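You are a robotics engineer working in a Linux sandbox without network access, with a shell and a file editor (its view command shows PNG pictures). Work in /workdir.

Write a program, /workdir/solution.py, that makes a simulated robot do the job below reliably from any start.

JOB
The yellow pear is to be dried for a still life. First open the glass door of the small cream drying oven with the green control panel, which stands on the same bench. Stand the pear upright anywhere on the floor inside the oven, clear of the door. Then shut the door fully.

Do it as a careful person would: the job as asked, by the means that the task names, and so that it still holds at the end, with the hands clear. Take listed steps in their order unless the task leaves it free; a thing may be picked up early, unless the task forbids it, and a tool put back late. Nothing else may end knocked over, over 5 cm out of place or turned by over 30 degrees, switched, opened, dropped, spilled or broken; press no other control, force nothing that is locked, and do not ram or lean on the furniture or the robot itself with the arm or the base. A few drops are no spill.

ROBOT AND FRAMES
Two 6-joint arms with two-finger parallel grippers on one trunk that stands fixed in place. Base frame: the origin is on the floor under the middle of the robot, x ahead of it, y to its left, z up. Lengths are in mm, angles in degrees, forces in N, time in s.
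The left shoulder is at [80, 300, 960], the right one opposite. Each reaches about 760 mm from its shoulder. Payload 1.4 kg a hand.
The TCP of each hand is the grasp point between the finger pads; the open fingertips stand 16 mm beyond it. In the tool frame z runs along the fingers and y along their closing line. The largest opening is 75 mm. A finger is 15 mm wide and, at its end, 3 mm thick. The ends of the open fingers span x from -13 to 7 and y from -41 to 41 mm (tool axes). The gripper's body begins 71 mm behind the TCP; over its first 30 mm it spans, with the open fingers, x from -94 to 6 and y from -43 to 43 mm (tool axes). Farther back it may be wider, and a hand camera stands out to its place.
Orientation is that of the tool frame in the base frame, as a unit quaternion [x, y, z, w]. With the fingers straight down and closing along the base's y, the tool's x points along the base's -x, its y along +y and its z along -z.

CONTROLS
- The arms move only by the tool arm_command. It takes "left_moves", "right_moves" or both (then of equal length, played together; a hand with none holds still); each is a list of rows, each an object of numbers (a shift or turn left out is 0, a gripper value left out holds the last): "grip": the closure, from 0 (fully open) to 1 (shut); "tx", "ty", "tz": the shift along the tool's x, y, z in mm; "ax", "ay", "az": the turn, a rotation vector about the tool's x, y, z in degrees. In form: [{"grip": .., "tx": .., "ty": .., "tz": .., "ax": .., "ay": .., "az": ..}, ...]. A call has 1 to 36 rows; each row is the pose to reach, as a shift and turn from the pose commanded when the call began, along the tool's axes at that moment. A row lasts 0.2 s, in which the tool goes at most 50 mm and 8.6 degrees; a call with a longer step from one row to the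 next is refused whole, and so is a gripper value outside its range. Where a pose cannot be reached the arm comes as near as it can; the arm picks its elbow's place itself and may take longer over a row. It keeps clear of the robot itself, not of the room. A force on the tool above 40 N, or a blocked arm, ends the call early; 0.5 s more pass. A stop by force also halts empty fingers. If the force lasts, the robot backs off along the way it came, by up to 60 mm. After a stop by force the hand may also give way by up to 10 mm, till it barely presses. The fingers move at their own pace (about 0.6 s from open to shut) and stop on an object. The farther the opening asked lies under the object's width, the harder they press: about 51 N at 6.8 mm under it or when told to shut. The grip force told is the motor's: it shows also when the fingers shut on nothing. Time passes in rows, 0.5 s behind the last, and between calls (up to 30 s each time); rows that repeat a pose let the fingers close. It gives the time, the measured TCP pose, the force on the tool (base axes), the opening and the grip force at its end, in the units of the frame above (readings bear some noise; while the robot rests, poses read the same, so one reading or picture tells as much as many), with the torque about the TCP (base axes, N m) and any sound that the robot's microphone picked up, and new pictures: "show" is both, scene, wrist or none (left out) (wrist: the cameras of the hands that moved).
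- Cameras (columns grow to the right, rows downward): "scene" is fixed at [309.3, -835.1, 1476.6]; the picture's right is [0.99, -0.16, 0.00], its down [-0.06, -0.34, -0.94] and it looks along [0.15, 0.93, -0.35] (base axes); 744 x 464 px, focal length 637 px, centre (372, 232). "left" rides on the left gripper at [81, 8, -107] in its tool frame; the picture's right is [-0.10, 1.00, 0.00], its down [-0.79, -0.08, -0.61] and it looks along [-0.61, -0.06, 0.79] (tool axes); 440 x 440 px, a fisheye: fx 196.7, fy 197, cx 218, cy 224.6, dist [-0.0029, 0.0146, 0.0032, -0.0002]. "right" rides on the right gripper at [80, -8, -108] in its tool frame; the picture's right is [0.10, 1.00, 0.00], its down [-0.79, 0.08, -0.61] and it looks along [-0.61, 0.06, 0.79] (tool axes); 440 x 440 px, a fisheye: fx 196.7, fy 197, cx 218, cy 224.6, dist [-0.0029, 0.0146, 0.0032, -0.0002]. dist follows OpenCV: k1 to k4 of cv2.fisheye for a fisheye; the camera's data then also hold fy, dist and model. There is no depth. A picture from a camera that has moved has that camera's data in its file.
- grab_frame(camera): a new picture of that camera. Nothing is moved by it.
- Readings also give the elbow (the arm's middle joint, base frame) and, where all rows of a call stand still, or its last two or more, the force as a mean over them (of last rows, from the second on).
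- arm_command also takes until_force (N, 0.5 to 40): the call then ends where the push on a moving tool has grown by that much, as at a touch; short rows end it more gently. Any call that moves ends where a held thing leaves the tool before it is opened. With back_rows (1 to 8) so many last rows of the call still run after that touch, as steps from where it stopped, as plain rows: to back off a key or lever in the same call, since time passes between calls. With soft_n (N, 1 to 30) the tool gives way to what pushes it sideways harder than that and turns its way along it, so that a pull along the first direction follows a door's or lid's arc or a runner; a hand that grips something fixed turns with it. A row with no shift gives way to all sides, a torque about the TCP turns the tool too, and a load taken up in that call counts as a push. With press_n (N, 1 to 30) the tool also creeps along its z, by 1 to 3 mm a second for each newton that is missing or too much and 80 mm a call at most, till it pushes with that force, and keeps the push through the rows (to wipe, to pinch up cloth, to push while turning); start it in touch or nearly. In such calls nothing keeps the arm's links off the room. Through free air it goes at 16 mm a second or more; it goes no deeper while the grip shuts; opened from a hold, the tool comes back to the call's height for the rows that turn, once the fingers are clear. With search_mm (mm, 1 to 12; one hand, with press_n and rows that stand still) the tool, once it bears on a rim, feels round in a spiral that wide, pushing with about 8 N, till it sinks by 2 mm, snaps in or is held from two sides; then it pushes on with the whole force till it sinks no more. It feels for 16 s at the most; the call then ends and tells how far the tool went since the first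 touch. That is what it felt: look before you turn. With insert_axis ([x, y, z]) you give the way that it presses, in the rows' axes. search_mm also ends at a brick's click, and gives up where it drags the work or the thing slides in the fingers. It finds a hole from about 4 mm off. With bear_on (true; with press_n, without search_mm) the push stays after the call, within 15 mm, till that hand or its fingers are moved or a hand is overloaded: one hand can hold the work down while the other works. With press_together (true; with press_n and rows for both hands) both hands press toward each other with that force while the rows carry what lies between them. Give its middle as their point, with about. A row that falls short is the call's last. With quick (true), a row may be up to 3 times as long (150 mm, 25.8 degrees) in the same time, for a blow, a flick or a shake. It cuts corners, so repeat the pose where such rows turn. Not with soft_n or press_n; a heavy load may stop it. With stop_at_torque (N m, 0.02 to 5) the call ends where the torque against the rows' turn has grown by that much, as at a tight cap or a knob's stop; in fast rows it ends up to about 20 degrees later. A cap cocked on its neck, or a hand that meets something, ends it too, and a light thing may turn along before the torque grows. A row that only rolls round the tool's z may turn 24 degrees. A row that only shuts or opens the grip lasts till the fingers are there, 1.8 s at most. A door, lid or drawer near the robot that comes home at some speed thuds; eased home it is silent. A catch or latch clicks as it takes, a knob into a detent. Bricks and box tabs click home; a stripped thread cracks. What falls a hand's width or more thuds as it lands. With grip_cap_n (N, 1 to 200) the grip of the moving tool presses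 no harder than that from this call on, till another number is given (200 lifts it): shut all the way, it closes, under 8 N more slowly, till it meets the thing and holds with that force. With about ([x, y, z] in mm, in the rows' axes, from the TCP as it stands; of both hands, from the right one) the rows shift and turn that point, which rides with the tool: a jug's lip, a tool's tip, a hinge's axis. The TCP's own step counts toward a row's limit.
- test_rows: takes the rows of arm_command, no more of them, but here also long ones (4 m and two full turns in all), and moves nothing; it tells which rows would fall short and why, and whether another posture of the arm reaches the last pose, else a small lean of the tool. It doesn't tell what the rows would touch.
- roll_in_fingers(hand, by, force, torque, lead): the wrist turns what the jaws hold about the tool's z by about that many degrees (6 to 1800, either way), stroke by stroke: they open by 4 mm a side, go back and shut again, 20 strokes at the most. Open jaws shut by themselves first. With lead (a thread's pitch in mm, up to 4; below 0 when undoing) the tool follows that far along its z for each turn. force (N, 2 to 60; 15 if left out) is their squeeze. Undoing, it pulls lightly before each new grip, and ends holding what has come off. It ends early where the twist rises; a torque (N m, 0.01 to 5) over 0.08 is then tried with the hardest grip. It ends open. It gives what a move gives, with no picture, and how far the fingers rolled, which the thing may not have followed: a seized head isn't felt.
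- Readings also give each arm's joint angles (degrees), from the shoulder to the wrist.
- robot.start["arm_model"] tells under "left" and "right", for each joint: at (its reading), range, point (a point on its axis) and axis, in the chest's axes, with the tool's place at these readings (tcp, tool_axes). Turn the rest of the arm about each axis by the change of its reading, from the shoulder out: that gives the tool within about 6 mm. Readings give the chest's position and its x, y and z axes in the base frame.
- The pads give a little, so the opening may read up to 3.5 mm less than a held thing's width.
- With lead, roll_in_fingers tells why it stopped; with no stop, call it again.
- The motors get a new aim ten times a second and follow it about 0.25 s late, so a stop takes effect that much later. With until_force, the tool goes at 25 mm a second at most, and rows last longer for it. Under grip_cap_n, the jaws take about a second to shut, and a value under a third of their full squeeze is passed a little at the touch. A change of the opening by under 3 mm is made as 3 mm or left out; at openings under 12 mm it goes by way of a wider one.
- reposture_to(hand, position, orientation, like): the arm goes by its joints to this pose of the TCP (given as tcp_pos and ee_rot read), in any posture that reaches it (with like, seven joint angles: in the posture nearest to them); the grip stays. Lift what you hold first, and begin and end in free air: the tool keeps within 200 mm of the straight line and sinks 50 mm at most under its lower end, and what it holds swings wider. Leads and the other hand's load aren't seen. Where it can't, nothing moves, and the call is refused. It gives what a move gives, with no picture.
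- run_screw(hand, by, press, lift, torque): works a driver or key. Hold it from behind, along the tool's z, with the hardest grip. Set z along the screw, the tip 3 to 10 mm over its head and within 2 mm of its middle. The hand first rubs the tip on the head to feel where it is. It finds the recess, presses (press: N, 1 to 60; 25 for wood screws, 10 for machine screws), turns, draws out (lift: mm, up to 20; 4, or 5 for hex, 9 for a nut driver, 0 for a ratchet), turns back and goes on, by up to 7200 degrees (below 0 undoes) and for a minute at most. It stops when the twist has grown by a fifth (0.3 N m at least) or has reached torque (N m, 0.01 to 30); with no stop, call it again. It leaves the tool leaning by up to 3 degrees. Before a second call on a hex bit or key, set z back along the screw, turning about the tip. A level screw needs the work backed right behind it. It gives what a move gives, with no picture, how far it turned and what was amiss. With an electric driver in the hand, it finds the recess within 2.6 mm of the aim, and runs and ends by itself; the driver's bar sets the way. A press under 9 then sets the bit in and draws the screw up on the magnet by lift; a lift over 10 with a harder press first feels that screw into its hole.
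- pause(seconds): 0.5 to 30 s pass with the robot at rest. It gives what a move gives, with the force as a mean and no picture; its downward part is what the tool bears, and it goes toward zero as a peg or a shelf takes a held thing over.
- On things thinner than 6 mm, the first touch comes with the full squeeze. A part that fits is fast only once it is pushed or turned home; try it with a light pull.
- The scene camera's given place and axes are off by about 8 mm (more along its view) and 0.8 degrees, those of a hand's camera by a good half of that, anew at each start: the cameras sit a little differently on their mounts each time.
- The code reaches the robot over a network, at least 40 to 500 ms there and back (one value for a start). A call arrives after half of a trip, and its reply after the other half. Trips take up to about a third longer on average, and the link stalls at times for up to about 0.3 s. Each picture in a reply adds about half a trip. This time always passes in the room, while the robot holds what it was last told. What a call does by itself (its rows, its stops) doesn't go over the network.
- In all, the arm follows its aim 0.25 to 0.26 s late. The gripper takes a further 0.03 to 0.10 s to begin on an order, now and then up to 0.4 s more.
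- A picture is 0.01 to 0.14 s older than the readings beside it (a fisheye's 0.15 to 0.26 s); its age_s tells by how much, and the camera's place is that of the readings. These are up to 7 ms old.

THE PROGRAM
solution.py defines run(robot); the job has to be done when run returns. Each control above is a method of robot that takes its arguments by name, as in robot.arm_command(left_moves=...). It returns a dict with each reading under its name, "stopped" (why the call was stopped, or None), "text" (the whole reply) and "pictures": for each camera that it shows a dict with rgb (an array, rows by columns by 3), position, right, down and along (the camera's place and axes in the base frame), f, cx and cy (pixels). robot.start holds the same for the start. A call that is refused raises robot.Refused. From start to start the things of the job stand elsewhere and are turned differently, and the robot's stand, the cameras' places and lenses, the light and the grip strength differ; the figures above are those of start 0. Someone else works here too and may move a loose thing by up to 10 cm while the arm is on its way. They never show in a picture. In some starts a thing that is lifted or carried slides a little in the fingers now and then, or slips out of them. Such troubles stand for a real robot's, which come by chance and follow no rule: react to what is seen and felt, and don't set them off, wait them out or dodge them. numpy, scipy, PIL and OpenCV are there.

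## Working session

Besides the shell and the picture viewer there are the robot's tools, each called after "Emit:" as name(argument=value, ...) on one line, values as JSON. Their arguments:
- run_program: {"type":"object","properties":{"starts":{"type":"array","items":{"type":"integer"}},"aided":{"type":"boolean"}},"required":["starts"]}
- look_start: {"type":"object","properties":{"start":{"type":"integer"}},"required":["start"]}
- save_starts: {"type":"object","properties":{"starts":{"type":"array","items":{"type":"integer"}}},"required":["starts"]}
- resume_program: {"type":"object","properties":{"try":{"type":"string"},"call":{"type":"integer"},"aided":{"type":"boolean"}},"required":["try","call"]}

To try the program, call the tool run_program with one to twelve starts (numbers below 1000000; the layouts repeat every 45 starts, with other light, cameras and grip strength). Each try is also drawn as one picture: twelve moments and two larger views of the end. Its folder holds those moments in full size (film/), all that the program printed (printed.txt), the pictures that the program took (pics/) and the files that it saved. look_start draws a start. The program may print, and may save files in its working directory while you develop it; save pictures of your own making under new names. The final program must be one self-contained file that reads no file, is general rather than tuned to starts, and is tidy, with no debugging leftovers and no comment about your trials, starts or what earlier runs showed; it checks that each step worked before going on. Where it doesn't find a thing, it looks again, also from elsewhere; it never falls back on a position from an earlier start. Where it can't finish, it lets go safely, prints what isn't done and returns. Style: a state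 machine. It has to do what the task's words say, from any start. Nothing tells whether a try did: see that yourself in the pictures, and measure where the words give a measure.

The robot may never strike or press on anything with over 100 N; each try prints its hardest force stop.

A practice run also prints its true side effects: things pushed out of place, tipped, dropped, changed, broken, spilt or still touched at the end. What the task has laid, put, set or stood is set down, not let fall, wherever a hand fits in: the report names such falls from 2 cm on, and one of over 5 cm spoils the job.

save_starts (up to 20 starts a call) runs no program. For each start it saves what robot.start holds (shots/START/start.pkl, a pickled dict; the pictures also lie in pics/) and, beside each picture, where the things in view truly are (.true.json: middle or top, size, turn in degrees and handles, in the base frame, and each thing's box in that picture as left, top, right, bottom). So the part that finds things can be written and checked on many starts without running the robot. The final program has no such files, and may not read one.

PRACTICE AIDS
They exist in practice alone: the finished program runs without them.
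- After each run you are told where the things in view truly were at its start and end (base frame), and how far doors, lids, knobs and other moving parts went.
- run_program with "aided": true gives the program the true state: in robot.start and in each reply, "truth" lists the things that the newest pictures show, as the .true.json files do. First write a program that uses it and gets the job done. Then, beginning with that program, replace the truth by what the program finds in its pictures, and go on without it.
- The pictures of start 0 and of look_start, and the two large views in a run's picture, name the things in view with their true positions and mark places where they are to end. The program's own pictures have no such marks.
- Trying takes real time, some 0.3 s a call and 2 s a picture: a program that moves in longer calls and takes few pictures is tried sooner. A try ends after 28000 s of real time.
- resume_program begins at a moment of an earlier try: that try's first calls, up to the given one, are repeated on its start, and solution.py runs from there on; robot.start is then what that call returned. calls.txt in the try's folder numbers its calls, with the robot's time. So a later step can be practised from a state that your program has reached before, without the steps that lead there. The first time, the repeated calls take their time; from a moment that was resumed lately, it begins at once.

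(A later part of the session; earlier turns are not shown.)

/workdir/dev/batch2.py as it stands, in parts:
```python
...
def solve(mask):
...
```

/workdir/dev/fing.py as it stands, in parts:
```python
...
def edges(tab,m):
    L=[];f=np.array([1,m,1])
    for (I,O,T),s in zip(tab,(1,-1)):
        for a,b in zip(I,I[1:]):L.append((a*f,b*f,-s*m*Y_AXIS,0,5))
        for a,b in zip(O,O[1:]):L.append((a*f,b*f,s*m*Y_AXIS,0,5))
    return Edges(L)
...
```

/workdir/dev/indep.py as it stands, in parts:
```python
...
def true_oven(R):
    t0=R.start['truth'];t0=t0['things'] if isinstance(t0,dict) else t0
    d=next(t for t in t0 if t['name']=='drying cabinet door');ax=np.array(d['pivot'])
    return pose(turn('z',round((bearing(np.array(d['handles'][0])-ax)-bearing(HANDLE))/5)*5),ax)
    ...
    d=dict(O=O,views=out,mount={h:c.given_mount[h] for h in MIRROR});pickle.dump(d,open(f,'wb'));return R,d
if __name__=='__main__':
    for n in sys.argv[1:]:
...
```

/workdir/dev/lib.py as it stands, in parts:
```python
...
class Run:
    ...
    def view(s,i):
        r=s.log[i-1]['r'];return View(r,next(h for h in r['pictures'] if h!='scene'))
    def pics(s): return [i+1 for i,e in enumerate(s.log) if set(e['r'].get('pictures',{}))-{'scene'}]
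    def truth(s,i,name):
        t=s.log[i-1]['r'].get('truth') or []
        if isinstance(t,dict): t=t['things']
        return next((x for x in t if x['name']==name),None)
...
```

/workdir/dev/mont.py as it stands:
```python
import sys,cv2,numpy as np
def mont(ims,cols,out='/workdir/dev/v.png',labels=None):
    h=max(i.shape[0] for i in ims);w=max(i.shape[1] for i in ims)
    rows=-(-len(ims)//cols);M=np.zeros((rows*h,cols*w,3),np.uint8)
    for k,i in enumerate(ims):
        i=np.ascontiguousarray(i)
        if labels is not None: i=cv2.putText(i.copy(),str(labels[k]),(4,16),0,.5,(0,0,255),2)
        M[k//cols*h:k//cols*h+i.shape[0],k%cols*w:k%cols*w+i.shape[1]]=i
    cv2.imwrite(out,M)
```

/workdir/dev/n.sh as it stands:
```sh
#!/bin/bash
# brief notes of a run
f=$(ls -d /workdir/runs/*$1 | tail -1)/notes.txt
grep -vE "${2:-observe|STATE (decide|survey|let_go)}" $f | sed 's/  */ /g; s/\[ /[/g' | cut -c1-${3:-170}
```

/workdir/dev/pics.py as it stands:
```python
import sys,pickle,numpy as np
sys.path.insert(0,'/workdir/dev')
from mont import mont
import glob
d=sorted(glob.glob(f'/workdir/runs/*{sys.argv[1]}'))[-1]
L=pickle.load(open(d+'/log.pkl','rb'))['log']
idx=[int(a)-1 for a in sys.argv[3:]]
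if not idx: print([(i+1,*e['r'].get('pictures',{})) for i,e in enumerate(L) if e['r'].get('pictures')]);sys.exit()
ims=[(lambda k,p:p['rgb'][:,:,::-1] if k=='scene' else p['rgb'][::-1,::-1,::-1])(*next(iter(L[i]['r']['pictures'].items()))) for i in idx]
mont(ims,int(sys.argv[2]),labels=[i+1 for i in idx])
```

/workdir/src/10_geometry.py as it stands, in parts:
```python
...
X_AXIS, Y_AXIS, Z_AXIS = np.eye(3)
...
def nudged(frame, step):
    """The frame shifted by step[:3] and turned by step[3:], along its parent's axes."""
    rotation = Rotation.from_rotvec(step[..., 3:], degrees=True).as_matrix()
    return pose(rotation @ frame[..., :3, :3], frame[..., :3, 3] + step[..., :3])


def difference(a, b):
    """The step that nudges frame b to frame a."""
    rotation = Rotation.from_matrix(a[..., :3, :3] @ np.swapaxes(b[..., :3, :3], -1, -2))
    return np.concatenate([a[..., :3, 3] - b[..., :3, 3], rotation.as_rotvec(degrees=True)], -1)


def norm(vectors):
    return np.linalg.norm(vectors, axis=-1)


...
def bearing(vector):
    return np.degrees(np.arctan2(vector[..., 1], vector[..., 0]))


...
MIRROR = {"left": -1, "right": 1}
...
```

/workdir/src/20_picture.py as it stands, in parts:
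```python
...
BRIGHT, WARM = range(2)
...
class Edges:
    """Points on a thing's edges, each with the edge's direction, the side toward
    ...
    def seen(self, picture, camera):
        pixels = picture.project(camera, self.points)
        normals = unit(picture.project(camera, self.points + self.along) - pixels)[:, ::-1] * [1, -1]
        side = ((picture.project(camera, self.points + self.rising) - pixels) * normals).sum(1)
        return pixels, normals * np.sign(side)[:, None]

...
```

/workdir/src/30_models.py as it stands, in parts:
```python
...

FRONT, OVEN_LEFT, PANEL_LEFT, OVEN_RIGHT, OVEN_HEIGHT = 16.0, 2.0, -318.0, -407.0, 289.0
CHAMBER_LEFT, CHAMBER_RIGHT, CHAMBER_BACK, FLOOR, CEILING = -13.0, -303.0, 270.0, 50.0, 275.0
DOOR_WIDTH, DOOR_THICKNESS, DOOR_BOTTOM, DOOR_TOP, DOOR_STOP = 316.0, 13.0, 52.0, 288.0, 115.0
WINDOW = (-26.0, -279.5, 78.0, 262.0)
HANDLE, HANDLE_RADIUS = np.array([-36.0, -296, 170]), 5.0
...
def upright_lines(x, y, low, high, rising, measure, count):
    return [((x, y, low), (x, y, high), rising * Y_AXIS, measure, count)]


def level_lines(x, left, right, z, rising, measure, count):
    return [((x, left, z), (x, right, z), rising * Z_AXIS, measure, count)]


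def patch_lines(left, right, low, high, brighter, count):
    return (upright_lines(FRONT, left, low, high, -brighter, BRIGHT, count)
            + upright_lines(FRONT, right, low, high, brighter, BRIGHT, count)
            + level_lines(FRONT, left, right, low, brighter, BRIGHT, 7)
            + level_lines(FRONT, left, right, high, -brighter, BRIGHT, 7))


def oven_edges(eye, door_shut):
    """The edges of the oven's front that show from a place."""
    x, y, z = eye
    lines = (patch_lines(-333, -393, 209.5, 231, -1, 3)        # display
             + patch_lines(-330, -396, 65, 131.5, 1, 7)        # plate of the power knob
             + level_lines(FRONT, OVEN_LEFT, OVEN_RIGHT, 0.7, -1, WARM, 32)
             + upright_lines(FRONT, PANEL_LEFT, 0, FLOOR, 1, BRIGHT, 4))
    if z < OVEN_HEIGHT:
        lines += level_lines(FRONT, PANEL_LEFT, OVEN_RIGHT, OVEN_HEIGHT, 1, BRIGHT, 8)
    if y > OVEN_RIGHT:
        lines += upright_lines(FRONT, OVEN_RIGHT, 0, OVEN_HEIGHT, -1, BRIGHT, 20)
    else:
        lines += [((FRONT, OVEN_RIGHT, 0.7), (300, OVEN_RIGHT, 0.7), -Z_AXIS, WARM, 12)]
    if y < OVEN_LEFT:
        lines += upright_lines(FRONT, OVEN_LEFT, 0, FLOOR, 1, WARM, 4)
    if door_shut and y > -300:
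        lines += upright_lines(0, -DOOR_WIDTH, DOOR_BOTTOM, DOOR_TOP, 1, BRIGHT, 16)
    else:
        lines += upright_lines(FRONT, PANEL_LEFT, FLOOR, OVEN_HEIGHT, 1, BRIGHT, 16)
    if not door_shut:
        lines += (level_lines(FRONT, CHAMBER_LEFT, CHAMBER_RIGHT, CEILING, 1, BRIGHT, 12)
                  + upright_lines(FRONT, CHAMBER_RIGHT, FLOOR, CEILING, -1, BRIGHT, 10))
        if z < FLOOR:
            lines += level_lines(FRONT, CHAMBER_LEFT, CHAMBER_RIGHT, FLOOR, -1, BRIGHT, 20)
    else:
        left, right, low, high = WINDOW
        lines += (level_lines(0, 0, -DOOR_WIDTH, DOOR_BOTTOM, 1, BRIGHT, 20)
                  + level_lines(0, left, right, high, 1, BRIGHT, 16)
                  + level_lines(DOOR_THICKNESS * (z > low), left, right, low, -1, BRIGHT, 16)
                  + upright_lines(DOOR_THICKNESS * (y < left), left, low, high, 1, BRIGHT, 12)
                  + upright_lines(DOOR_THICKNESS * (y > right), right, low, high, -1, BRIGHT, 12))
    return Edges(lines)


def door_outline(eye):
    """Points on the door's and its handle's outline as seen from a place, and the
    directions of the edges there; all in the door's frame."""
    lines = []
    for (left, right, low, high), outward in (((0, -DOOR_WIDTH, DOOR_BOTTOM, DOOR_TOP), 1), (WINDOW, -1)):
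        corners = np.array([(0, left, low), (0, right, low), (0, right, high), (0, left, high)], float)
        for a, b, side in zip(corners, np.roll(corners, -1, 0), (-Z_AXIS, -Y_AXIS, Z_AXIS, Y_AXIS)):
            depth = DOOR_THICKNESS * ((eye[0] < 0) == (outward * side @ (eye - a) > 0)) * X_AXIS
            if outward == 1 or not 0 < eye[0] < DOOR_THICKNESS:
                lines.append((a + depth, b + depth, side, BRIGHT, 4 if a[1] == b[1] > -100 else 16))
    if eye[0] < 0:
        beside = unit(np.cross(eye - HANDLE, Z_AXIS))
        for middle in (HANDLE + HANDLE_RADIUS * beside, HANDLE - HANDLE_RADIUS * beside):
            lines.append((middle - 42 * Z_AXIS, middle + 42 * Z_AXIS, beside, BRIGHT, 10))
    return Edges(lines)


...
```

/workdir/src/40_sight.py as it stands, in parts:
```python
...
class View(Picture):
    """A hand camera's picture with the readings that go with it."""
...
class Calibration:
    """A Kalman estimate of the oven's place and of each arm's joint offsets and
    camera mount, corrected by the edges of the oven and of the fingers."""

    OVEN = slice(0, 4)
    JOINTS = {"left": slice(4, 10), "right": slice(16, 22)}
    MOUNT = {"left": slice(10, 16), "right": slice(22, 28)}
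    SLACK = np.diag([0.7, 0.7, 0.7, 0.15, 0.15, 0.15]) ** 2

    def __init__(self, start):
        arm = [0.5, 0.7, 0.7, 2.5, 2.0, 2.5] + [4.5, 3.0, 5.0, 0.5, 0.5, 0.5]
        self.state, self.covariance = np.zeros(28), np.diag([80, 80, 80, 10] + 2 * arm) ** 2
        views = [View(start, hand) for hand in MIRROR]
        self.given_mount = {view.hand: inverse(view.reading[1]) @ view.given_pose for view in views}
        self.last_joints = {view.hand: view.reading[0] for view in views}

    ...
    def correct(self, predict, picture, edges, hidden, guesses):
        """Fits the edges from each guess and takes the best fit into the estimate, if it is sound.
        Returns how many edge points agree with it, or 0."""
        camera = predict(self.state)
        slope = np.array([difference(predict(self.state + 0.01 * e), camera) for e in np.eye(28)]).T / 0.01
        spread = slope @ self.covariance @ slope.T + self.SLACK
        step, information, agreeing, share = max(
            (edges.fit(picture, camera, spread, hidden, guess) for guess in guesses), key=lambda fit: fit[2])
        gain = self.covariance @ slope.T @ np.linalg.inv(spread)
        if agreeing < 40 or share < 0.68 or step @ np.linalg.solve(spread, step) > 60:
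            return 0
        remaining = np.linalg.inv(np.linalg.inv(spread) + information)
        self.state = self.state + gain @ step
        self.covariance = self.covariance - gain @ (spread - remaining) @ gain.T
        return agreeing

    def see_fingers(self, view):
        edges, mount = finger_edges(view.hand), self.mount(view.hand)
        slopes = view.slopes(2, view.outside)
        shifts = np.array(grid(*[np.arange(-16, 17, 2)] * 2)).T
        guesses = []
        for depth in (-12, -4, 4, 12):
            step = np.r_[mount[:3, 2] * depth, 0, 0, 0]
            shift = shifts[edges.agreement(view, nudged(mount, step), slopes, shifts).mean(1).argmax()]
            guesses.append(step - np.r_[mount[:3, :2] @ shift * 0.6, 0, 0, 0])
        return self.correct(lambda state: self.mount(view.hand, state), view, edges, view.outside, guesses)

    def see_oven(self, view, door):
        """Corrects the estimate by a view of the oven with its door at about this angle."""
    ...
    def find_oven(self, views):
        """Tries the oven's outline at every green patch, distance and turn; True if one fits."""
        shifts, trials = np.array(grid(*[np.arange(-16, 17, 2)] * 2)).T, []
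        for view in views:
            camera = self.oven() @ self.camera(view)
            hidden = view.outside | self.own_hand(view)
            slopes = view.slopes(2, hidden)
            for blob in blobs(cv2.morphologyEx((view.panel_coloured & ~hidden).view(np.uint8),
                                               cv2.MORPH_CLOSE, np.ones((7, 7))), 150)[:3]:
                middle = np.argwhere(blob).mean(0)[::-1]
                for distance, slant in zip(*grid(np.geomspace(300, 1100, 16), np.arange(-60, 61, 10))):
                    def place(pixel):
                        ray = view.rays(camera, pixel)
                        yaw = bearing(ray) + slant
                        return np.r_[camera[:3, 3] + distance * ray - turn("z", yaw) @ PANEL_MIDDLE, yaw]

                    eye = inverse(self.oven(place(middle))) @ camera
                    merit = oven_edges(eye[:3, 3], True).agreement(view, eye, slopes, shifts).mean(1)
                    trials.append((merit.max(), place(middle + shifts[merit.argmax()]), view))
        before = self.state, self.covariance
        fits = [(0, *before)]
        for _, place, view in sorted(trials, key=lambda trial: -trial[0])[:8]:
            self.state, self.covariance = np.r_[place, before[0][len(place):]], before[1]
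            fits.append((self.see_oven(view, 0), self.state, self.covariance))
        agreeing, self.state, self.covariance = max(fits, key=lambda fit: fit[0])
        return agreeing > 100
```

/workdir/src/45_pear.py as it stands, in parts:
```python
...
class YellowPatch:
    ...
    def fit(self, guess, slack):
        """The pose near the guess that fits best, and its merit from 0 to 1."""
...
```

```bash
cd /workdir; python - <<'E'
import sys;sys.path.insert(0,'/workdir/dev')
from lib import *
R=Run('016_start5');seen={}
for i in range(1,len(R.log)):
    t=R.log[i]['r'].get('truth') or []
    for x in (t['things'] if isinstance(t,dict) else t):
        if ('drying' in x['name'] or x['name']=='pear') and x['name'] not in seen: seen[x['name']]=1;print({k:v for k,v in x.items() if k not in('box','boxes')})
E
```

```text
{'name': 'drying cabinet door', 'centre': [690.0, 114.0, 1050.0], 'handles': [[649.0, -18.0, 1050.0]], 'moves': 'turns', 'axis': [0.0, 0.0, -1.0], 'pivot': [684.0, 278.0, 880.0], 'now': 0.0, 'shut_open': [0.0, 115.0]}
{'name': 'pear', 'centre': [440.0, 27.0, 928.0], 'size': [66.0, 66.0, 97.0], 'yaw': -121.0, 'tilt': 0, 'foot_top_z': [880.0, 977.0]}
{'name': 'drying cabinet power switch', 'centre': [685.0, -85.0, 980.0], 'handles': [[682.0, -85.0, 980.0]], 'moves': 'turns', 'axis': [1.0, 0.0, 0.0], 'pivot': [700.0, -85.0, 980.0], 'now': 0.0, 'shut_open': [0.0, 90.0]}
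{'name': 'drying cabinet floor', 'top': [830.0, 120.0, 930.0], 'size': [270.0, 240.0], 'yaw': -90.0}
{'name': 'drying cabinet', 'centre': [850.0, 75.0, 1025.0], 'size': [410.0, 300.0, 290.0], 'yaw': -90.0, 'tilt': 0, 'foot_top_z': [880.0, 1170.0]}
{'name': 'drying cabinet fan', 'centre': [971.0, 120.0, 1060.0], 'moves': 'turns', 'axis': [1.0, 0.0, 0.0], 'pivot': [970.0, 120.0, 1060.0], 'now': -0.0, 'shut_open': [0.0, 360.0]}
{'name': 'drying cabinet cord', 'centre': [950.0, -217.0, 904.0], 'corners': [[900.0, -134.0, 892.0], [900.0, -134.0, 892.0], [987.0, -275.0, 902.0], [987.0, -274.0, 909.0]], 'top_z': 941.0}
{'name': 'drying cabinet plug', 'centre': [986.0, -210.0, 923.0], 'size': [36.0, 40.0, 43.0], 'yaw': 0.0, 'tilt': 0, 'foot_top_z': [901.0, 944.0]}
```

```bash
cd /workdir; ls runs/016_start1 runs/016_start1/film | head -30 | tr '\n' ' '; python - <<'E'
import sys;sys.path.insert(0,'/workdir/dev')
from lib import *
for n in '016_start1 016_start5 016_start17 016_start18 016_start20 016_start21 015_start0 015_start16'.split():
    R=Run(n);out=[];prev=False
    for i,e in enumerate(R.log):
        r=e['r']
        for h in MIRROR:
            if h+'_moves' in e['kw'] and 45<r[h+'_gripper_width']<70 and (e['stack'][-1]=='send' and ('set_fingers' in e['stack'] or 'lower_pear' in e['stack'])): out.append(f"{i+1}{h[0]}{'L' if 'lower_pear' in e['stack'] else ''}:{r[h+'_gripper_width']}/{r[h+'_gripper_force']}")
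    print(n,*out)
E
grep -n '!!' runs/016_start1/notes.txt | cut -c1-160 | head
```

```text
runs/016_start1: calls.txt film film.png indep.pkl log.pkl notes.txt pics printed.txt solution.py  runs/016_start1/film: 00_0s.png 01_24s.png 02_53s.png 03_85s.png 04_116s.png 05_156s.png 06_200s.png 07_250s.png 08_315s.png 09_423s.png 10_530s.png 11_628s.png 016_start1 28r:58.0/30.9 68r:56.5/31.7 71rL:56.5/31.3 86r:56.0/32.7 89rL:56.0/32.7 104r:55.7/33.4 107rL:55.7/33.4 122r:56.0/32.7 127rL:55.4/33.2 159r:55.4/31.8 183r:56.3/31.4 186rL:56.3/30.9 201r:55.1/33.8
016_start5 30r:60.5/26.9 70l:59.5/27.0
016_start17 50l:59.5/28.9 67l:58.0/27.4 72lL:56.1/27.0
016_start18 30l:61.9/28.9 67l:61.2/29.5
016_start20 20r:58.6/30.7 61l:60.3/29.9 66lL:60.3/30.1 82l:58.9/30.9 106l:58.3/31.1 111lL:58.3/30.6 124l:59.4/32.2 149l:59.2/31.5 154lL:59.2/31.1 167l:60.0/32.0 191l:60.0/29.4
016_start21 36r:61.3/31.8
015_start0 20r:62.1/27.7 60l:61.7/27.4
015_start16 43l:59.0/28.4
126:[127] !! ['let_go', 'lower_pear'] stopped in row 20 (right hand): the force on the tool changed by as much as was asked; the commanded pose now lies on the 
234:[232] !! ['swing_door', 'go'] heard: click
236:[233] !! ['swing_door', 'follow'] stopped in row 15 (right hand): the force on the tool changed by as much as was asked; the commanded pose now lies on the 
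```

View /workdir/runs/016_start1/film.png

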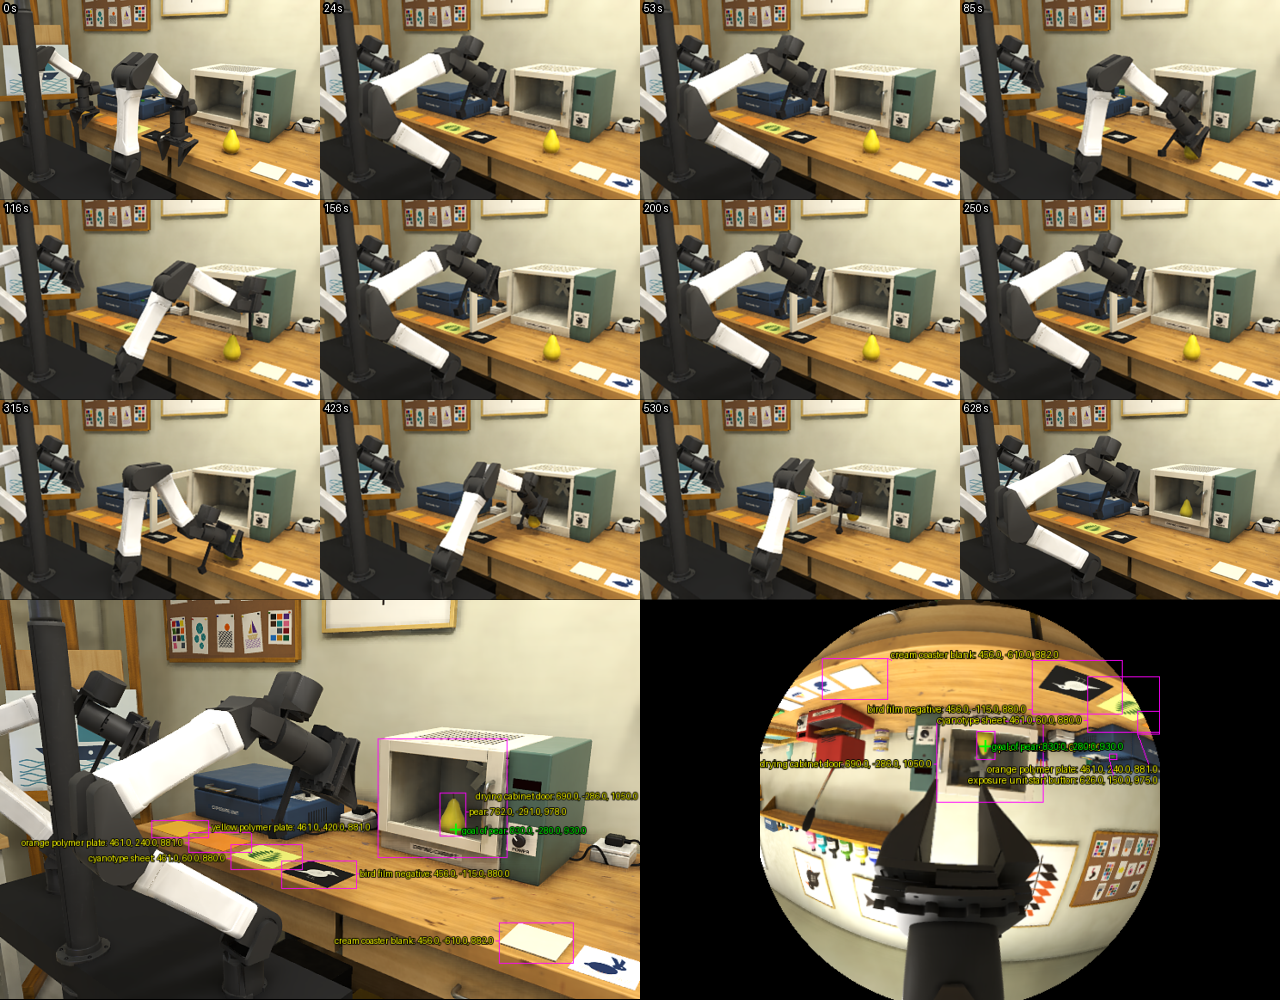

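```bash
cd /workdir; printf 'def run(robot):\n    pass\n' > solution.py; sed -n '120,129p' runs/016_start1/calls.txt | cut -c1-110
```

```text
120 310.6 s arm_command
121 314.6 s arm_command
122 316.5 s arm_command
123 320.3 s arm_command
124 321.2 s arm_command
125 326.9 s arm_command
126 327.9 s arm_command
127 336.8 s arm_command
128 337.6 s reposture_to
129 339.0 s arm_command
```

Emit:
resume_program(try="016_start1", call=124)

```text
start 1: the program ran to its end; ended at 321 s after 0 calls; force stops 0; side effects: sill pear broken; sill pear is still touched; picture: runs/017_start1/film.png
truly, at the start (base frame, mm): drying cabinet door middle [690.0, -286.0, 1050.0], turned to 0.0 degrees (shut 0.0, open 115.0); pear middle [516.0, -441.0, 928.0], turned 155.0 degrees; drying cabinet floor top [830.0, -280.0, 930.0], turned -90.0 degrees; orange polymer plate middle [461.0, 240.0, 881.0], turned -88.0 degrees; yellow polymer plate middle [461.0, 420.0, 881.0], turned -90.0 degrees; bird film negative middle [456.0, -115.0, 880.0], turned -91.0 degrees; cyanotype sheet middle [461.0, 60.0, 880.0], turned -90.0 degrees; cream coaster blank middle [456.0, -610.0, 882.0], turned -90.0 degrees; exposure unit start button middle [626.0, 150.0, 975.0], slid to -0.0 (shut 0.0, open 4.0); plate bench far left drawer middle [609.0, 127.0, 760.0], slid to 0.0 (shut 0.0, open 360.0); exposure unit middle [706.0, 300.0, 925.0], turned -90.0 degrees; plate bench left drawer middle [609.0, -558.0, 760.0], slid to 0.0 (shut 0.0, open 360.0); exposure unit lid middle [705.0, 351.0, 995.0], turned to -0.0 degrees (shut 0.0, open 92.0); drying cabinet power switch middle [685.0, -485.0, 980.0], turned to 0.0 degrees (shut 0.0, open 90.0); hare transfer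 film middle [451.0, -725.0, 880.0], turned -90.0 degrees
truly, at the end (base frame, mm): drying cabinet door middle [520.0, -135.0, 1050.0], turned to 87.6 degrees (shut 0.0, open 115.0); pear middle [460.0, -472.0, 972.0], turned 147.0 degrees; cream coaster blank middle [456.0, -610.0, 882.0], turned -90.0 degrees; drying cabinet power switch middle [685.0, -485.0, 980.0], turned to 0.0 degrees (shut 0.0, open 90.0); plate bench left drawer middle [609.0, -558.0, 760.0], slid to 0.0 (shut 0.0, open 360.0); hare transfer film middle [451.0, -725.0, 880.0], turned -90.0 degrees; cyanotype sheet middle [461.0, 60.0, 880.0], turned -90.0 degrees; orange polymer plate middle [461.0, 240.0, 881.0], turned -88.0 degrees; bird film negative middle [456.0, -115.0, 880.0], turned -91.0 degrees; boat transfer film middle [451.0, -835.0, 880.0], turned -90.0 degrees; drying cabinet middle [850.0, -325.0, 1025.0], turned -90.0 degrees; heat press die middle [656.0, -850.0, 964.0], slid to 0.0 (shut 0.0, open 24.0); exposure unit start button middle [626.0, 150.0, 975.0], slid to -0.0 (shut 0.0, open 4.0); yellow polymer plate middle [461.0, 420.0, 881.0], turned -90.0 degrees
truly, parts that move: drying cabinet door turns from 0 (shut) to 115 (open) degrees: 0 at the start, 0 to 87.6 on the way, 87.6 at the end; exposure unit start button slides from 0 (shut) to 4 (open) mm: -0 at the start, -0 to -0 on the way, -0 at the end; plate bench far left drawer slides from 0 (shut) to 360 (open) mm: 0 at the start, 0 to 0 on the way, 0 at the end; plate bench left drawer slides from 0 (shut) to 360 (open) mm: 0 at the start, 0 to 0 on the way, 0 at the end; exposure unit lid turns from 0 (shut) to 92 (open) degrees: -0 at the start, -0 to -0 on the way, -0 at the end; drying cabinet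 power switch turns from 0 (shut) to 90 (open) degrees: 0 at the start, 0 to 0 on the way, 0 at the end; heat press die slides from 0 (shut) to 24 (open) mm: 0 at the start, 0 to 0 on the way, 0 at the end; drying cabinet fan turns from 0 (shut) to 360 (open) degrees: -0 at the start, -0 to -0 on the way, -0 at the end
```

Emit:
resume_program(try="016_start1", call=30)

```text
start 1: the program ran to its end; ended at 74 s after 0 calls; force stops 0; side effects: sill pear is still touched; picture: runs/018_start1/film.png
truly, at the start (base frame, mm): drying cabinet door middle [690.0, -286.0, 1050.0], turned to 0.0 degrees (shut 0.0, open 115.0); pear middle [516.0, -441.0, 928.0], turned 155.0 degrees; drying cabinet floor top [830.0, -280.0, 930.0], turned -90.0 degrees; orange polymer plate middle [461.0, 240.0, 881.0], turned -88.0 degrees; yellow polymer plate middle [461.0, 420.0, 881.0], turned -90.0 degrees; bird film negative middle [456.0, -115.0, 880.0], turned -91.0 degrees; cyanotype sheet middle [461.0, 60.0, 880.0], turned -90.0 degrees; cream coaster blank middle [456.0, -610.0, 882.0], turned -90.0 degrees; exposure unit start button middle [626.0, 150.0, 975.0], slid to -0.0 (shut 0.0, open 4.0); plate bench far left drawer middle [609.0, 127.0, 760.0], slid to 0.0 (shut 0.0, open 360.0); exposure unit middle [706.0, 300.0, 925.0], turned -90.0 degrees; plate bench left drawer middle [609.0, -558.0, 760.0], slid to 0.0 (shut 0.0, open 360.0); exposure unit lid middle [705.0, 351.0, 995.0], turned to -0.0 degrees (shut 0.0, open 92.0); drying cabinet power switch middle [685.0, -485.0, 980.0], turned to 0.0 degrees (shut 0.0, open 90.0); hare transfer film middle [451.0, -725.0, 880.0], turned -90.0 degrees
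truly, at the end (base frame, mm): drying cabinet door middle [690.0, -286.0, 1050.0], turned to 0.0 degrees (shut 0.0, open 115.0); pear middle [513.0, -440.0, 970.0], turned 155.0 degrees; drying cabinet power switch middle [685.0, -485.0, 980.0], turned to 0.0 degrees (shut 0.0, open 90.0); cream coaster blank middle [456.0, -610.0, 882.0], turned -90.0 degrees; plate bench left drawer middle [609.0, -558.0, 760.0], slid to 0.0 (shut 0.0, open 360.0); hare transfer film middle [451.0, -725.0, 880.0], turned -90.0 degrees; bird film negative middle [456.0, -115.0, 880.0], turned -91.0 degrees; cyanotype sheet middle [461.0, 60.0, 880.0], turned -90.0 degrees; orange polymer plate middle [461.0, 240.0, 881.0], turned -88.0 degrees; drying cabinet middle [850.0, -325.0, 1025.0], turned -90.0 degrees; boat transfer film middle [451.0, -835.0, 880.0], turned -90.0 degrees; exposure unit start button middle [626.0, 150.0, 975.0], slid to -0.0 (shut 0.0, open 4.0); heat press die middle [656.0, -850.0, 964.0], slid to 0.0 (shut 0.0, open 24.0); yellow polymer plate middle [461.0, 420.0, 881.0], turned -90.0 degrees
truly, parts that move: drying cabinet door turns from 0 (shut) to 115 (open) degrees: 0 at the start, 0 to 0 on the way, 0 at the end; exposure unit start button slides from 0 (shut) to 4 (open) mm: -0 at the start, -0 to -0 on the way, -0 at the end; plate bench far left drawer slides from 0 (shut) to 360 (open) mm: 0 at the start, 0 to 0 on the way, 0 at the end; plate bench left drawer slides from 0 (shut) to 360 (open) mm: 0 at the start, 0 to 0 on the way, 0 at the end; exposure unit lid turns from 0 (shut) to 92 (open) degrees: -0 at the start, -0 to -0 on the way, -0 at the end; drying cabinet power switch turns from 0 (shut) to 90 (open) degrees: 0 at the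 start, 0 to 0 on the way, 0 at the end; heat press die slides from 0 (shut) to 24 (open) mm: 0 at the start, 0 to 0 on the way, 0 at the end
```

Emit:
resume_program(try="016_start1", call=102)

```text
start 1: the program ran to its end; ended at 265 s after 0 calls; force stops 0; side effects: sill pear broken; picture: runs/019_start1/film.png
truly, at the start (base frame, mm): drying cabinet door middle [690.0, -286.0, 1050.0], turned to 0.0 degrees (shut 0.0, open 115.0); pear middle [516.0, -441.0, 928.0], turned 155.0 degrees; drying cabinet floor top [830.0, -280.0, 930.0], turned -90.0 degrees; orange polymer plate middle [461.0, 240.0, 881.0], turned -88.0 degrees; yellow polymer plate middle [461.0, 420.0, 881.0], turned -90.0 degrees; bird film negative middle [456.0, -115.0, 880.0], turned -91.0 degrees; cyanotype sheet middle [461.0, 60.0, 880.0], turned -90.0 degrees; cream coaster blank middle [456.0, -610.0, 882.0], turned -90.0 degrees; exposure unit start button middle [626.0, 150.0, 975.0], slid to -0.0 (shut 0.0, open 4.0); plate bench far left drawer middle [609.0, 127.0, 760.0], slid to 0.0 (shut 0.0, open 360.0); exposure unit middle [706.0, 300.0, 925.0], turned -90.0 degrees; plate bench left drawer middle [609.0, -558.0, 760.0], slid to 0.0 (shut 0.0, open 360.0); exposure unit lid middle [705.0, 351.0, 995.0], turned to -0.0 degrees (shut 0.0, open 92.0); drying cabinet power switch middle [685.0, -485.0, 980.0], turned to 0.0 degrees (shut 0.0, open 90.0); hare transfer film middle [451.0, -725.0, 880.0], turned -90.0 degrees
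truly, at the end (base frame, mm): drying cabinet door middle [520.0, -135.0, 1050.0], turned to 87.6 degrees (shut 0.0, open 115.0); pear middle [459.0, -471.0, 929.0], turned 147.0 degrees; drying cabinet floor top [830.0, -280.0, 930.0], turned -90.0 degrees; cream coaster blank middle [456.0, -610.0, 882.0], turned -90.0 degrees; plate bench left drawer middle [609.0, -558.0, 760.0], slid to 0.0 (shut 0.0, open 360.0); drying cabinet power switch middle [685.0, -485.0, 980.0], turned to 0.0 degrees (shut 0.0, open 90.0); hare transfer film middle [451.0, -725.0, 880.0], turned -90.0 degrees; cyanotype sheet middle [461.0, 60.0, 880.0], turned -90.0 degrees; bird film negative middle [456.0, -115.0, 880.0], turned -91.0 degrees; orange polymer plate middle [461.0, 240.0, 881.0], turned -88.0 degrees; boat transfer film middle [451.0, -835.0, 880.0], turned -90.0 degrees; exposure unit start button middle [626.0, 150.0, 975.0], slid to -0.0 (shut 0.0, open 4.0); yellow polymer plate middle [461.0, 420.0, 881.0], turned -90.0 degrees; drying cabinet middle [850.0, -325.0, 1025.0], turned -90.0 degrees
truly, parts that move: drying cabinet door turns from 0 (shut) to 115 (open) degrees: 0 at the start, 0 to 87.6 on the way, 87.6 at the end; exposure unit start button slides from 0 (shut) to 4 (open) mm: -0 at the start, -0 to -0 on the way, -0 at the end; plate bench far left drawer slides from 0 (shut) to 360 (open) mm: 0 at the start, 0 to 0 on the way, 0 at the end; plate bench left drawer slides from 0 (shut) to 360 (open) mm: 0 at the start, 0 to 0 on the way, 0 at the end; exposure unit lid turns from 0 (shut) to 92 (open) degrees: -0 at the start, -0 to -0 on the way, -0 at the end; drying cabinet power switch turns from 0 (shut) to 90 (open) degrees: 0 at the start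, 0 to 0 on the way, 0 at the end; heat press die slides from 0 (shut) to 24 (open) mm: 0 at the start, 0 to 0 on the way, 0 at the end; drying cabinet fan turns from 0 (shut) to 360 (open) degrees: -0 at the start, -0 to -0 on the way, -0 at the end
```

```bash
cd /workdir; python - <<'E'
p='src/30_models.py';s=open(p).read()
s=s.replace("16.0, 2.0, -318.0, -407.0, 289.0","16.0, 0.5, -317.5, -406.5, 286.0")
s=s.replace("-13.0, -303.0, 270.0, 50.0, 275.0","-13.0, -303.0, 270.0, 50.0, 270.5")
s=s.replace("316.0, 13.0, 52.0, 288.0, 115.0","316.0, 13.0, 53.0, 286.5, 115.0")
s=s.replace("WINDOW = (-26.0, -279.5, 78.0, 262.0)","WINDOW = (-28.5, -278.3, 80.4, 258.5)")
a=s.index("def oven_edges");b=s.index("def door_outline")
s=s[:a]+'''def oven_edges(eye, door_shut):
    """The edges of the oven's front that show from a place."""
    x, y, z = eye
    corner = FRONT + 3  # rounded edges show a little behind the front
    lines = (patch_lines(-333.5, -391.7, 208.6, 228.9, -1, 3)  # display
             + patch_lines(-330.2, -395, 67.8, 132.2, 1, 7)    # plate of the power knob
             + level_lines(FRONT, OVEN_LEFT, OVEN_RIGHT, 4.2, -1, WARM, 32)
             + upright_lines(corner, PANEL_LEFT, 0, FLOOR, 1, BRIGHT, 4))
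    if z < OVEN_HEIGHT:
        lines += level_lines(corner, PANEL_LEFT, OVEN_RIGHT, OVEN_HEIGHT, 1, BRIGHT, 8)
    if y > OVEN_RIGHT:
        lines += upright_lines(corner, OVEN_RIGHT, 0, OVEN_HEIGHT, -1, BRIGHT, 20)
    else:
        lines += [((FRONT, OVEN_RIGHT, 6), (300, OVEN_RIGHT, 6), -Z_AXIS, WARM, 12)]
    if y < OVEN_LEFT:
        lines += upright_lines(corner, OVEN_LEFT, 0, FLOOR, 1, WARM, 4)
    if door_shut and y > -300:
        lines += upright_lines(5, -DOOR_WIDTH, DOOR_BOTTOM, DOOR_TOP, 1, BRIGHT, 16)
    else:
        lines += upright_lines(corner, PANEL_LEFT, FLOOR, OVEN_HEIGHT, 1, BRIGHT, 16)
    if not door_shut:
        lines += (level_lines(corner, CHAMBER_LEFT, CHAMBER_RIGHT, CEILING, 1, BRIGHT, 12)
                  + upright_lines(corner, CHAMBER_RIGHT, FLOOR, CEILING, -1, BRIGHT, 10))
        if z < FLOOR:
            lines += level_lines(corner, CHAMBER_LEFT, CHAMBER_RIGHT, FLOOR + 1, -1, BRIGHT, 20)
    else:
        left, right, low, high = WINDOW
        lines += (level_lines(1.5, 0, -DOOR_WIDTH, DOOR_BOTTOM, 1, BRIGHT, 20)
                  + level_lines(0.5, left, right, high, 1, BRIGHT, 16)
                  + level_lines(9 * (z > low), left, right, low, -1, BRIGHT, 16)
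                  + upright_lines(14 * (y < left), left, low, high, 1, BRIGHT, 12)
                  + upright_lines(2.5, right, low, high, -1, BRIGHT, 12))
    return Edges(lines)


'''+s[b:]
open(p,'w').write(s)

p='src/40_sight.py';s=open(p).read()
s=s.replace("SLACK = np.diag([0.7, 0.7, 0.7, 0.15, 0.15, 0.15]) ** 2","SLACK = np.diag([0.9, 0.9, 0.9, 0.2, 0.2, 0.2]) ** 2")
s=s.replace("arm = [0.5, 0.7, 0.7, 2.5, 2.0, 2.5] + [4.5, 3.0, 5.0, 0.5, 0.5, 0.5]","arm = [0.7, 0.8, 0.7, 2.5, 2.0, 2.5] + [4.5, 3.5, 6.0, 0.5, 0.6, 0.5]")
a=s.index("        camera = predict(self.state)\n");b=s.index("    def see_fingers")
s=s[:a]+'''        def linearised(state):
            camera = predict(state)
            slope = np.array([difference(predict(state + 0.01 * e), camera) for e in np.eye(28)]).T / 0.01
            return camera, slope, slope @ self.covariance @ slope.T + self.SLACK

        camera, slope, spread = linearised(self.state)
        step, information, agreeing, share = max(
            (edges.fit(picture, camera, spread, hidden, guess) for guess in guesses), key=lambda fit: fit[2])
        if agreeing < 40 or share < 0.68 or step @ np.linalg.solve(spread, step) > 60:
            return 0
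        seen, change = nudged(camera, step), np.zeros(28)
        for _ in range(4):
            camera, slope, spread = linearised(self.state + change)
            gain = self.covariance @ slope.T @ np.linalg.inv(spread)
            change = gain @ (difference(seen, camera) + slope @ change)
        remaining = np.linalg.inv(np.linalg.inv(spread) + information)
        self.state = self.state + change
        self.covariance = self.covariance - gain @ (spread - remaining) @ gain.T
        return agreeing

'''+s[b:]
a=s.index("        before = self.state, self.covariance")
s=s[:a]+'''        state, covariance = self.state, self.covariance

        def attempt(place, view):
            self.state, self.covariance = np.r_[place, state[len(place):]], covariance
            return self.see_oven(view, 0), self.state[self.OVEN], view

        fits = [attempt(place, view) for _, place, view in sorted(trials, key=lambda trial: -trial[0])[:8]]
        if fits and attempt(*max(fits, key=lambda fit: fit[0])[1:])[0] > 100:
            return True
        self.state, self.covariance = state, covariance
        return False
'''
open(p,'w').write(s)
E
cat > dev/replay.py <<'E'
# replays the calibration of runs with the present code; caches states
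import sys;sys.path.insert(0,'/workdir/dev')
from lib import *
from indep import true_oven
def replay(n,limit=70):
    R=Run(n);c=Calibration(R.start)
    for h in MIRROR: c.see_fingers(View(R.start,h))
    P=R.pics()[:limit];c.find_oven([R.view(i) for i in P[:2]]);out=[];S={}
    O=true_oven(R);first=c.state[:4].copy()
    for i in P[2:]:
        v=R.view(i);dd=R.truth(i,'drying cabinet door');door=dd['now'] if dd else R.log[i-1]['door'];door=0 if door<1 else door
        a=c.camera(v);ok=c.see_oven(v,door);d=norm(difference(c.camera(v),a)[:3]);S[i]=(c.state.copy(),c.covariance.copy())
        if not ok or d>7: out.append(f"{i}{v.hand[0]}:{d:.0f}" if ok else f"{i}{v.hand[0]}!")
    t=np.r_[O[:3,3],bearing(O[:3,0])];pickle.dump(S,open(R.dir+'/replay.pkl','wb'))
    print(n,first-t,c.state[:4]-t,*out,flush=True)
if __name__=='__main__':
    for n in sys.argv[1:]: replay(n)
E
(python dev/replay.py 016_start2 016_start1 016_start3 016_start5 015_start0 &  python dev/replay.py 016_start17 016_start18 016_start20 016_start21 015_start16; wait) | sed 's/  */ /g'
```

```text
016_start17 [-684. -228. -880. 0.] [-684. -228. -880. 0.] 9l! 10r! 15l! 16r! 19l! 22r! 31l! 32r! 35l! 37l! 41l! 42r! 45l! 47l! 58l! 59r! 62l! 64l! 69l! 71l! 78l! 79r!
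016_start2 [12. 4.8 -4.7 0.4] [ 9.9 -19.7 -4.8 -1.8] 12r:16 15l:20
016_start18 [-1.8 5.5 8.7 0.6] [-3.4 5.8 -3.2 0.9] 12r:10
016_start1 [ 5.2 3.7 -7.5 0.5] [ 8.3 5.6 -10.6 0.8] 59l! 77l! 95l! 113l! 134l! 142l! 150l! 174l! 192l! 207r! 221l! 228l!
016_start20 [6.9 5.1 0.6 1.1] [10. -4.7 -4.9 -0.1] 12r:10 15r:14 40l:12 77l! 79l! 84l! 121l! 126l! 164l!
016_start3 [-14.7 -9.8 6.9 -0.6] [-18.1 8.9 -0.7 1.1] 12r:15
016_start21 [ 4.8 18.5 -2.7 1.6] [ 4.4 7.7 -5.1 1.2] 11l:12 42r!
015_start16 [ 4.9 8.8 -1. 1.3] [ 1.6 -11.2 -0.9 -0.7] 12r:18 22l:11 64l!
016_start5 [-3.2 -1.1 9.7 0.8] [-6.2 3.6 -3.5 0.9] 12r:11
015_start0 [15.5 -7.9 -0.2 -0.2] [ 14.9 -14.9 -3.9 -1. ] 12r:14 15r:13 24r! 39l:16 66l:7 84l!
```

```bash
cd /workdir; python dev/pics.py 016_start17 3 5 6 9 62 69 71 && echo ok; dev/n.sh 016_start17 "STATE (decide|survey|let_go)|door seen" 150 | tail -24
```

```text
ok
[50] STATE carry_pear 150.1
[51] !! ['carry_pear', 'go_straight'] stopped in row 14 (left hand): the held thing left the tool; the commanded pose is now the measured one
[58] observe left miss [0.3 -0.1 -0.2] corr [-0.6 0.4 1.5 -0.3 -0.6 0.1]
[59] observe right miss [0.1 -0.3 0.5] corr [-0.5 -0.2 -0.4 0. -0. 0. ]
[59] sight [(519, '[-287.8 -372.4 31.2]', 104), (326, '[-307.8 -379.6 29.1]', 1)] TRUE [-299.2 -370. 3.5] 113 107.8
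[59] wanted 107.22721391601488 [19. 19.] direct 48
[59] STATE take_pear 170.2
[62] observe left miss [-0.2 0.1 1.6] corr [-1.4 2.2 -1.6 0.5 0.4 0.1]
[62] sight [(266, '[-287.6 -372.9 30.9]', 111)] TRUE [-299.2 -370. 3.5] 113 107.8
[64] observe left miss [2.6 -0.9 2.8] corr [-1.3 -0.1 -0.5 0.1 0.1 -0.1]
[64] sight [(179, '[-305.4 -373.3 28.8]', 1)] TRUE [-299.2 -370. 3.5] 113 107.8
[67] gripped 58.0 [-0.8 -0.4 2.4]
[67] STATE carry_pear 196.3
[69] observe left miss [0.8 1. -1.6] corr [-0.5 -0.1 -1. 0.1 0.1 -0. ]
[69] held 57.1 [6.4 -5.7 9.8 -0.6 6.8 1.6] TRUE [-305.3 -376. 40.5] 115 107.8
[69] placing [55.2 -119. 88.9] 6 [-1. -1. 22.4 -1. 25.2 -1. 20.5]
[71] observe left miss [-0.7 0.1 5. ] corr [1.7 0.4 1.1 0.1 -0.2 -0.1]
[71] held 56.1 [15.5 -2.1 -2. 1.8 4. -9.3] TRUE [-39.4 -128.9 87.5] 117 107.8
[71] placing [75.5 -118.8 103.5] 3 [24.3 18.1 28.6 -1. 27.8 -1. 22.8]
[78] observe left miss [0.4 -0.4 -0.3] corr [-0.6 0.5 1.4 -0.3 -0.6 0.1]
[79] observe right miss [0.1 -0.3 0.5] corr [-0.4 -0.3 -0.5 0. -0. 0. ]
[79] sight [(550, '[-60.5 -109.2 36.7]', 98), (661, '[-32.6 -120. 26.1]', 0)] TRUE [-38.4 -127.9 3.5] 113 107.8
[79] wanted 107.22721391601488 [19. 19.] direct None
[79] cpu 33
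```

View /workdir/dev/v.png

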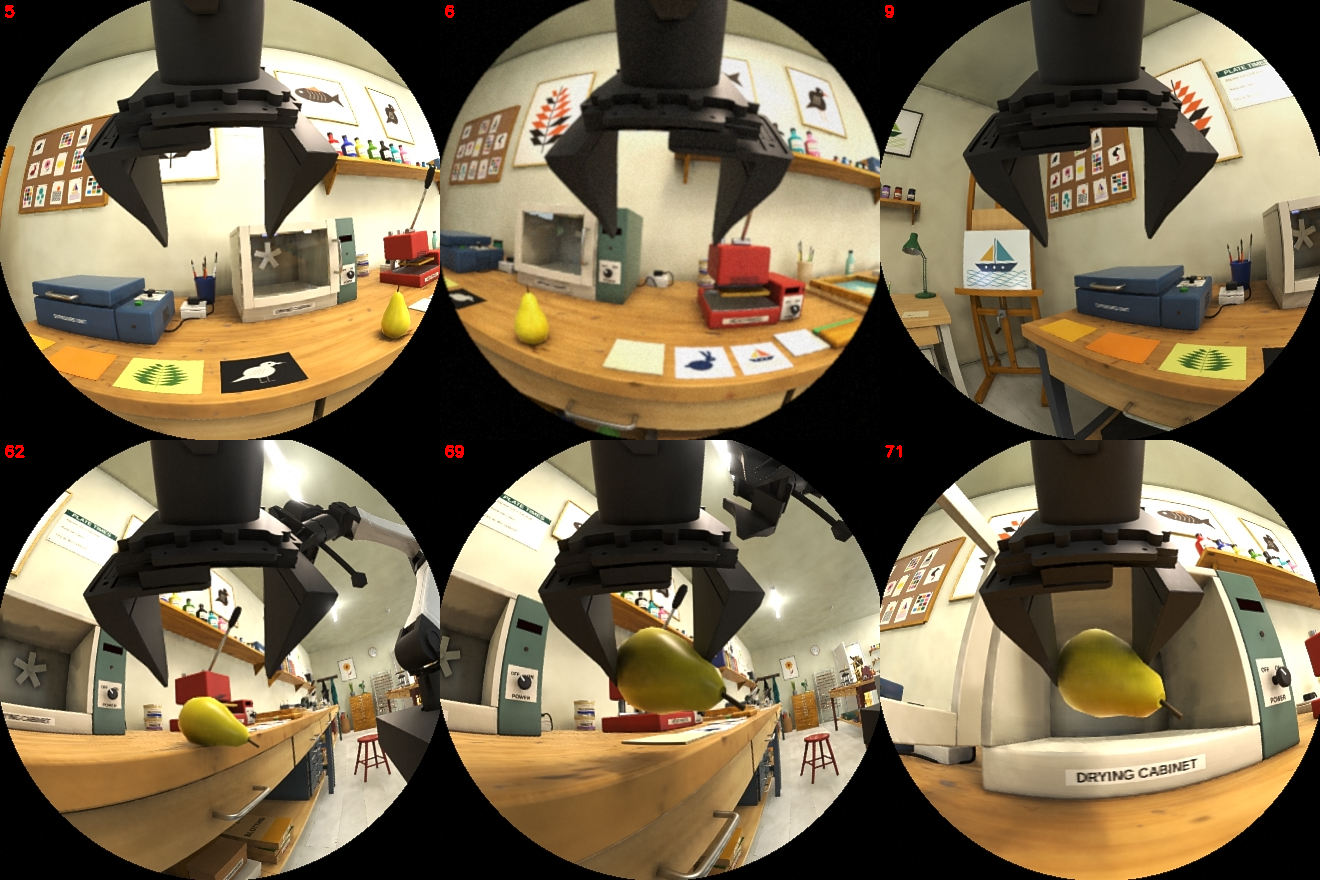

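```bash
cd /workdir; python - <<'E'
import sys;sys.path.insert(0,'/workdir/dev')
from lib import *
ims=[]
for n in '016_start17 016_start2 016_start1 016_start18 016_start21 015_start16'.split():
    R=Run(n)
    for i in (5,6):
        v=R.view(i);im=v.rgb[...,::-1].astype(np.uint8).copy();im[v.panel_coloured]=(255,0,255);ims.append(im[::-1,::-1][170:340].copy())
        if n=='016_start17':
            x,y=((345,255),(190,255))[i-5];print(v.rgb[439-y-2:439-y+3,439-x-2:439-x+3].mean((0,1)))
mont(ims,4)
E
```

```text
[114.8 129.1 107.1]
[117.9 121.   93.4]
```

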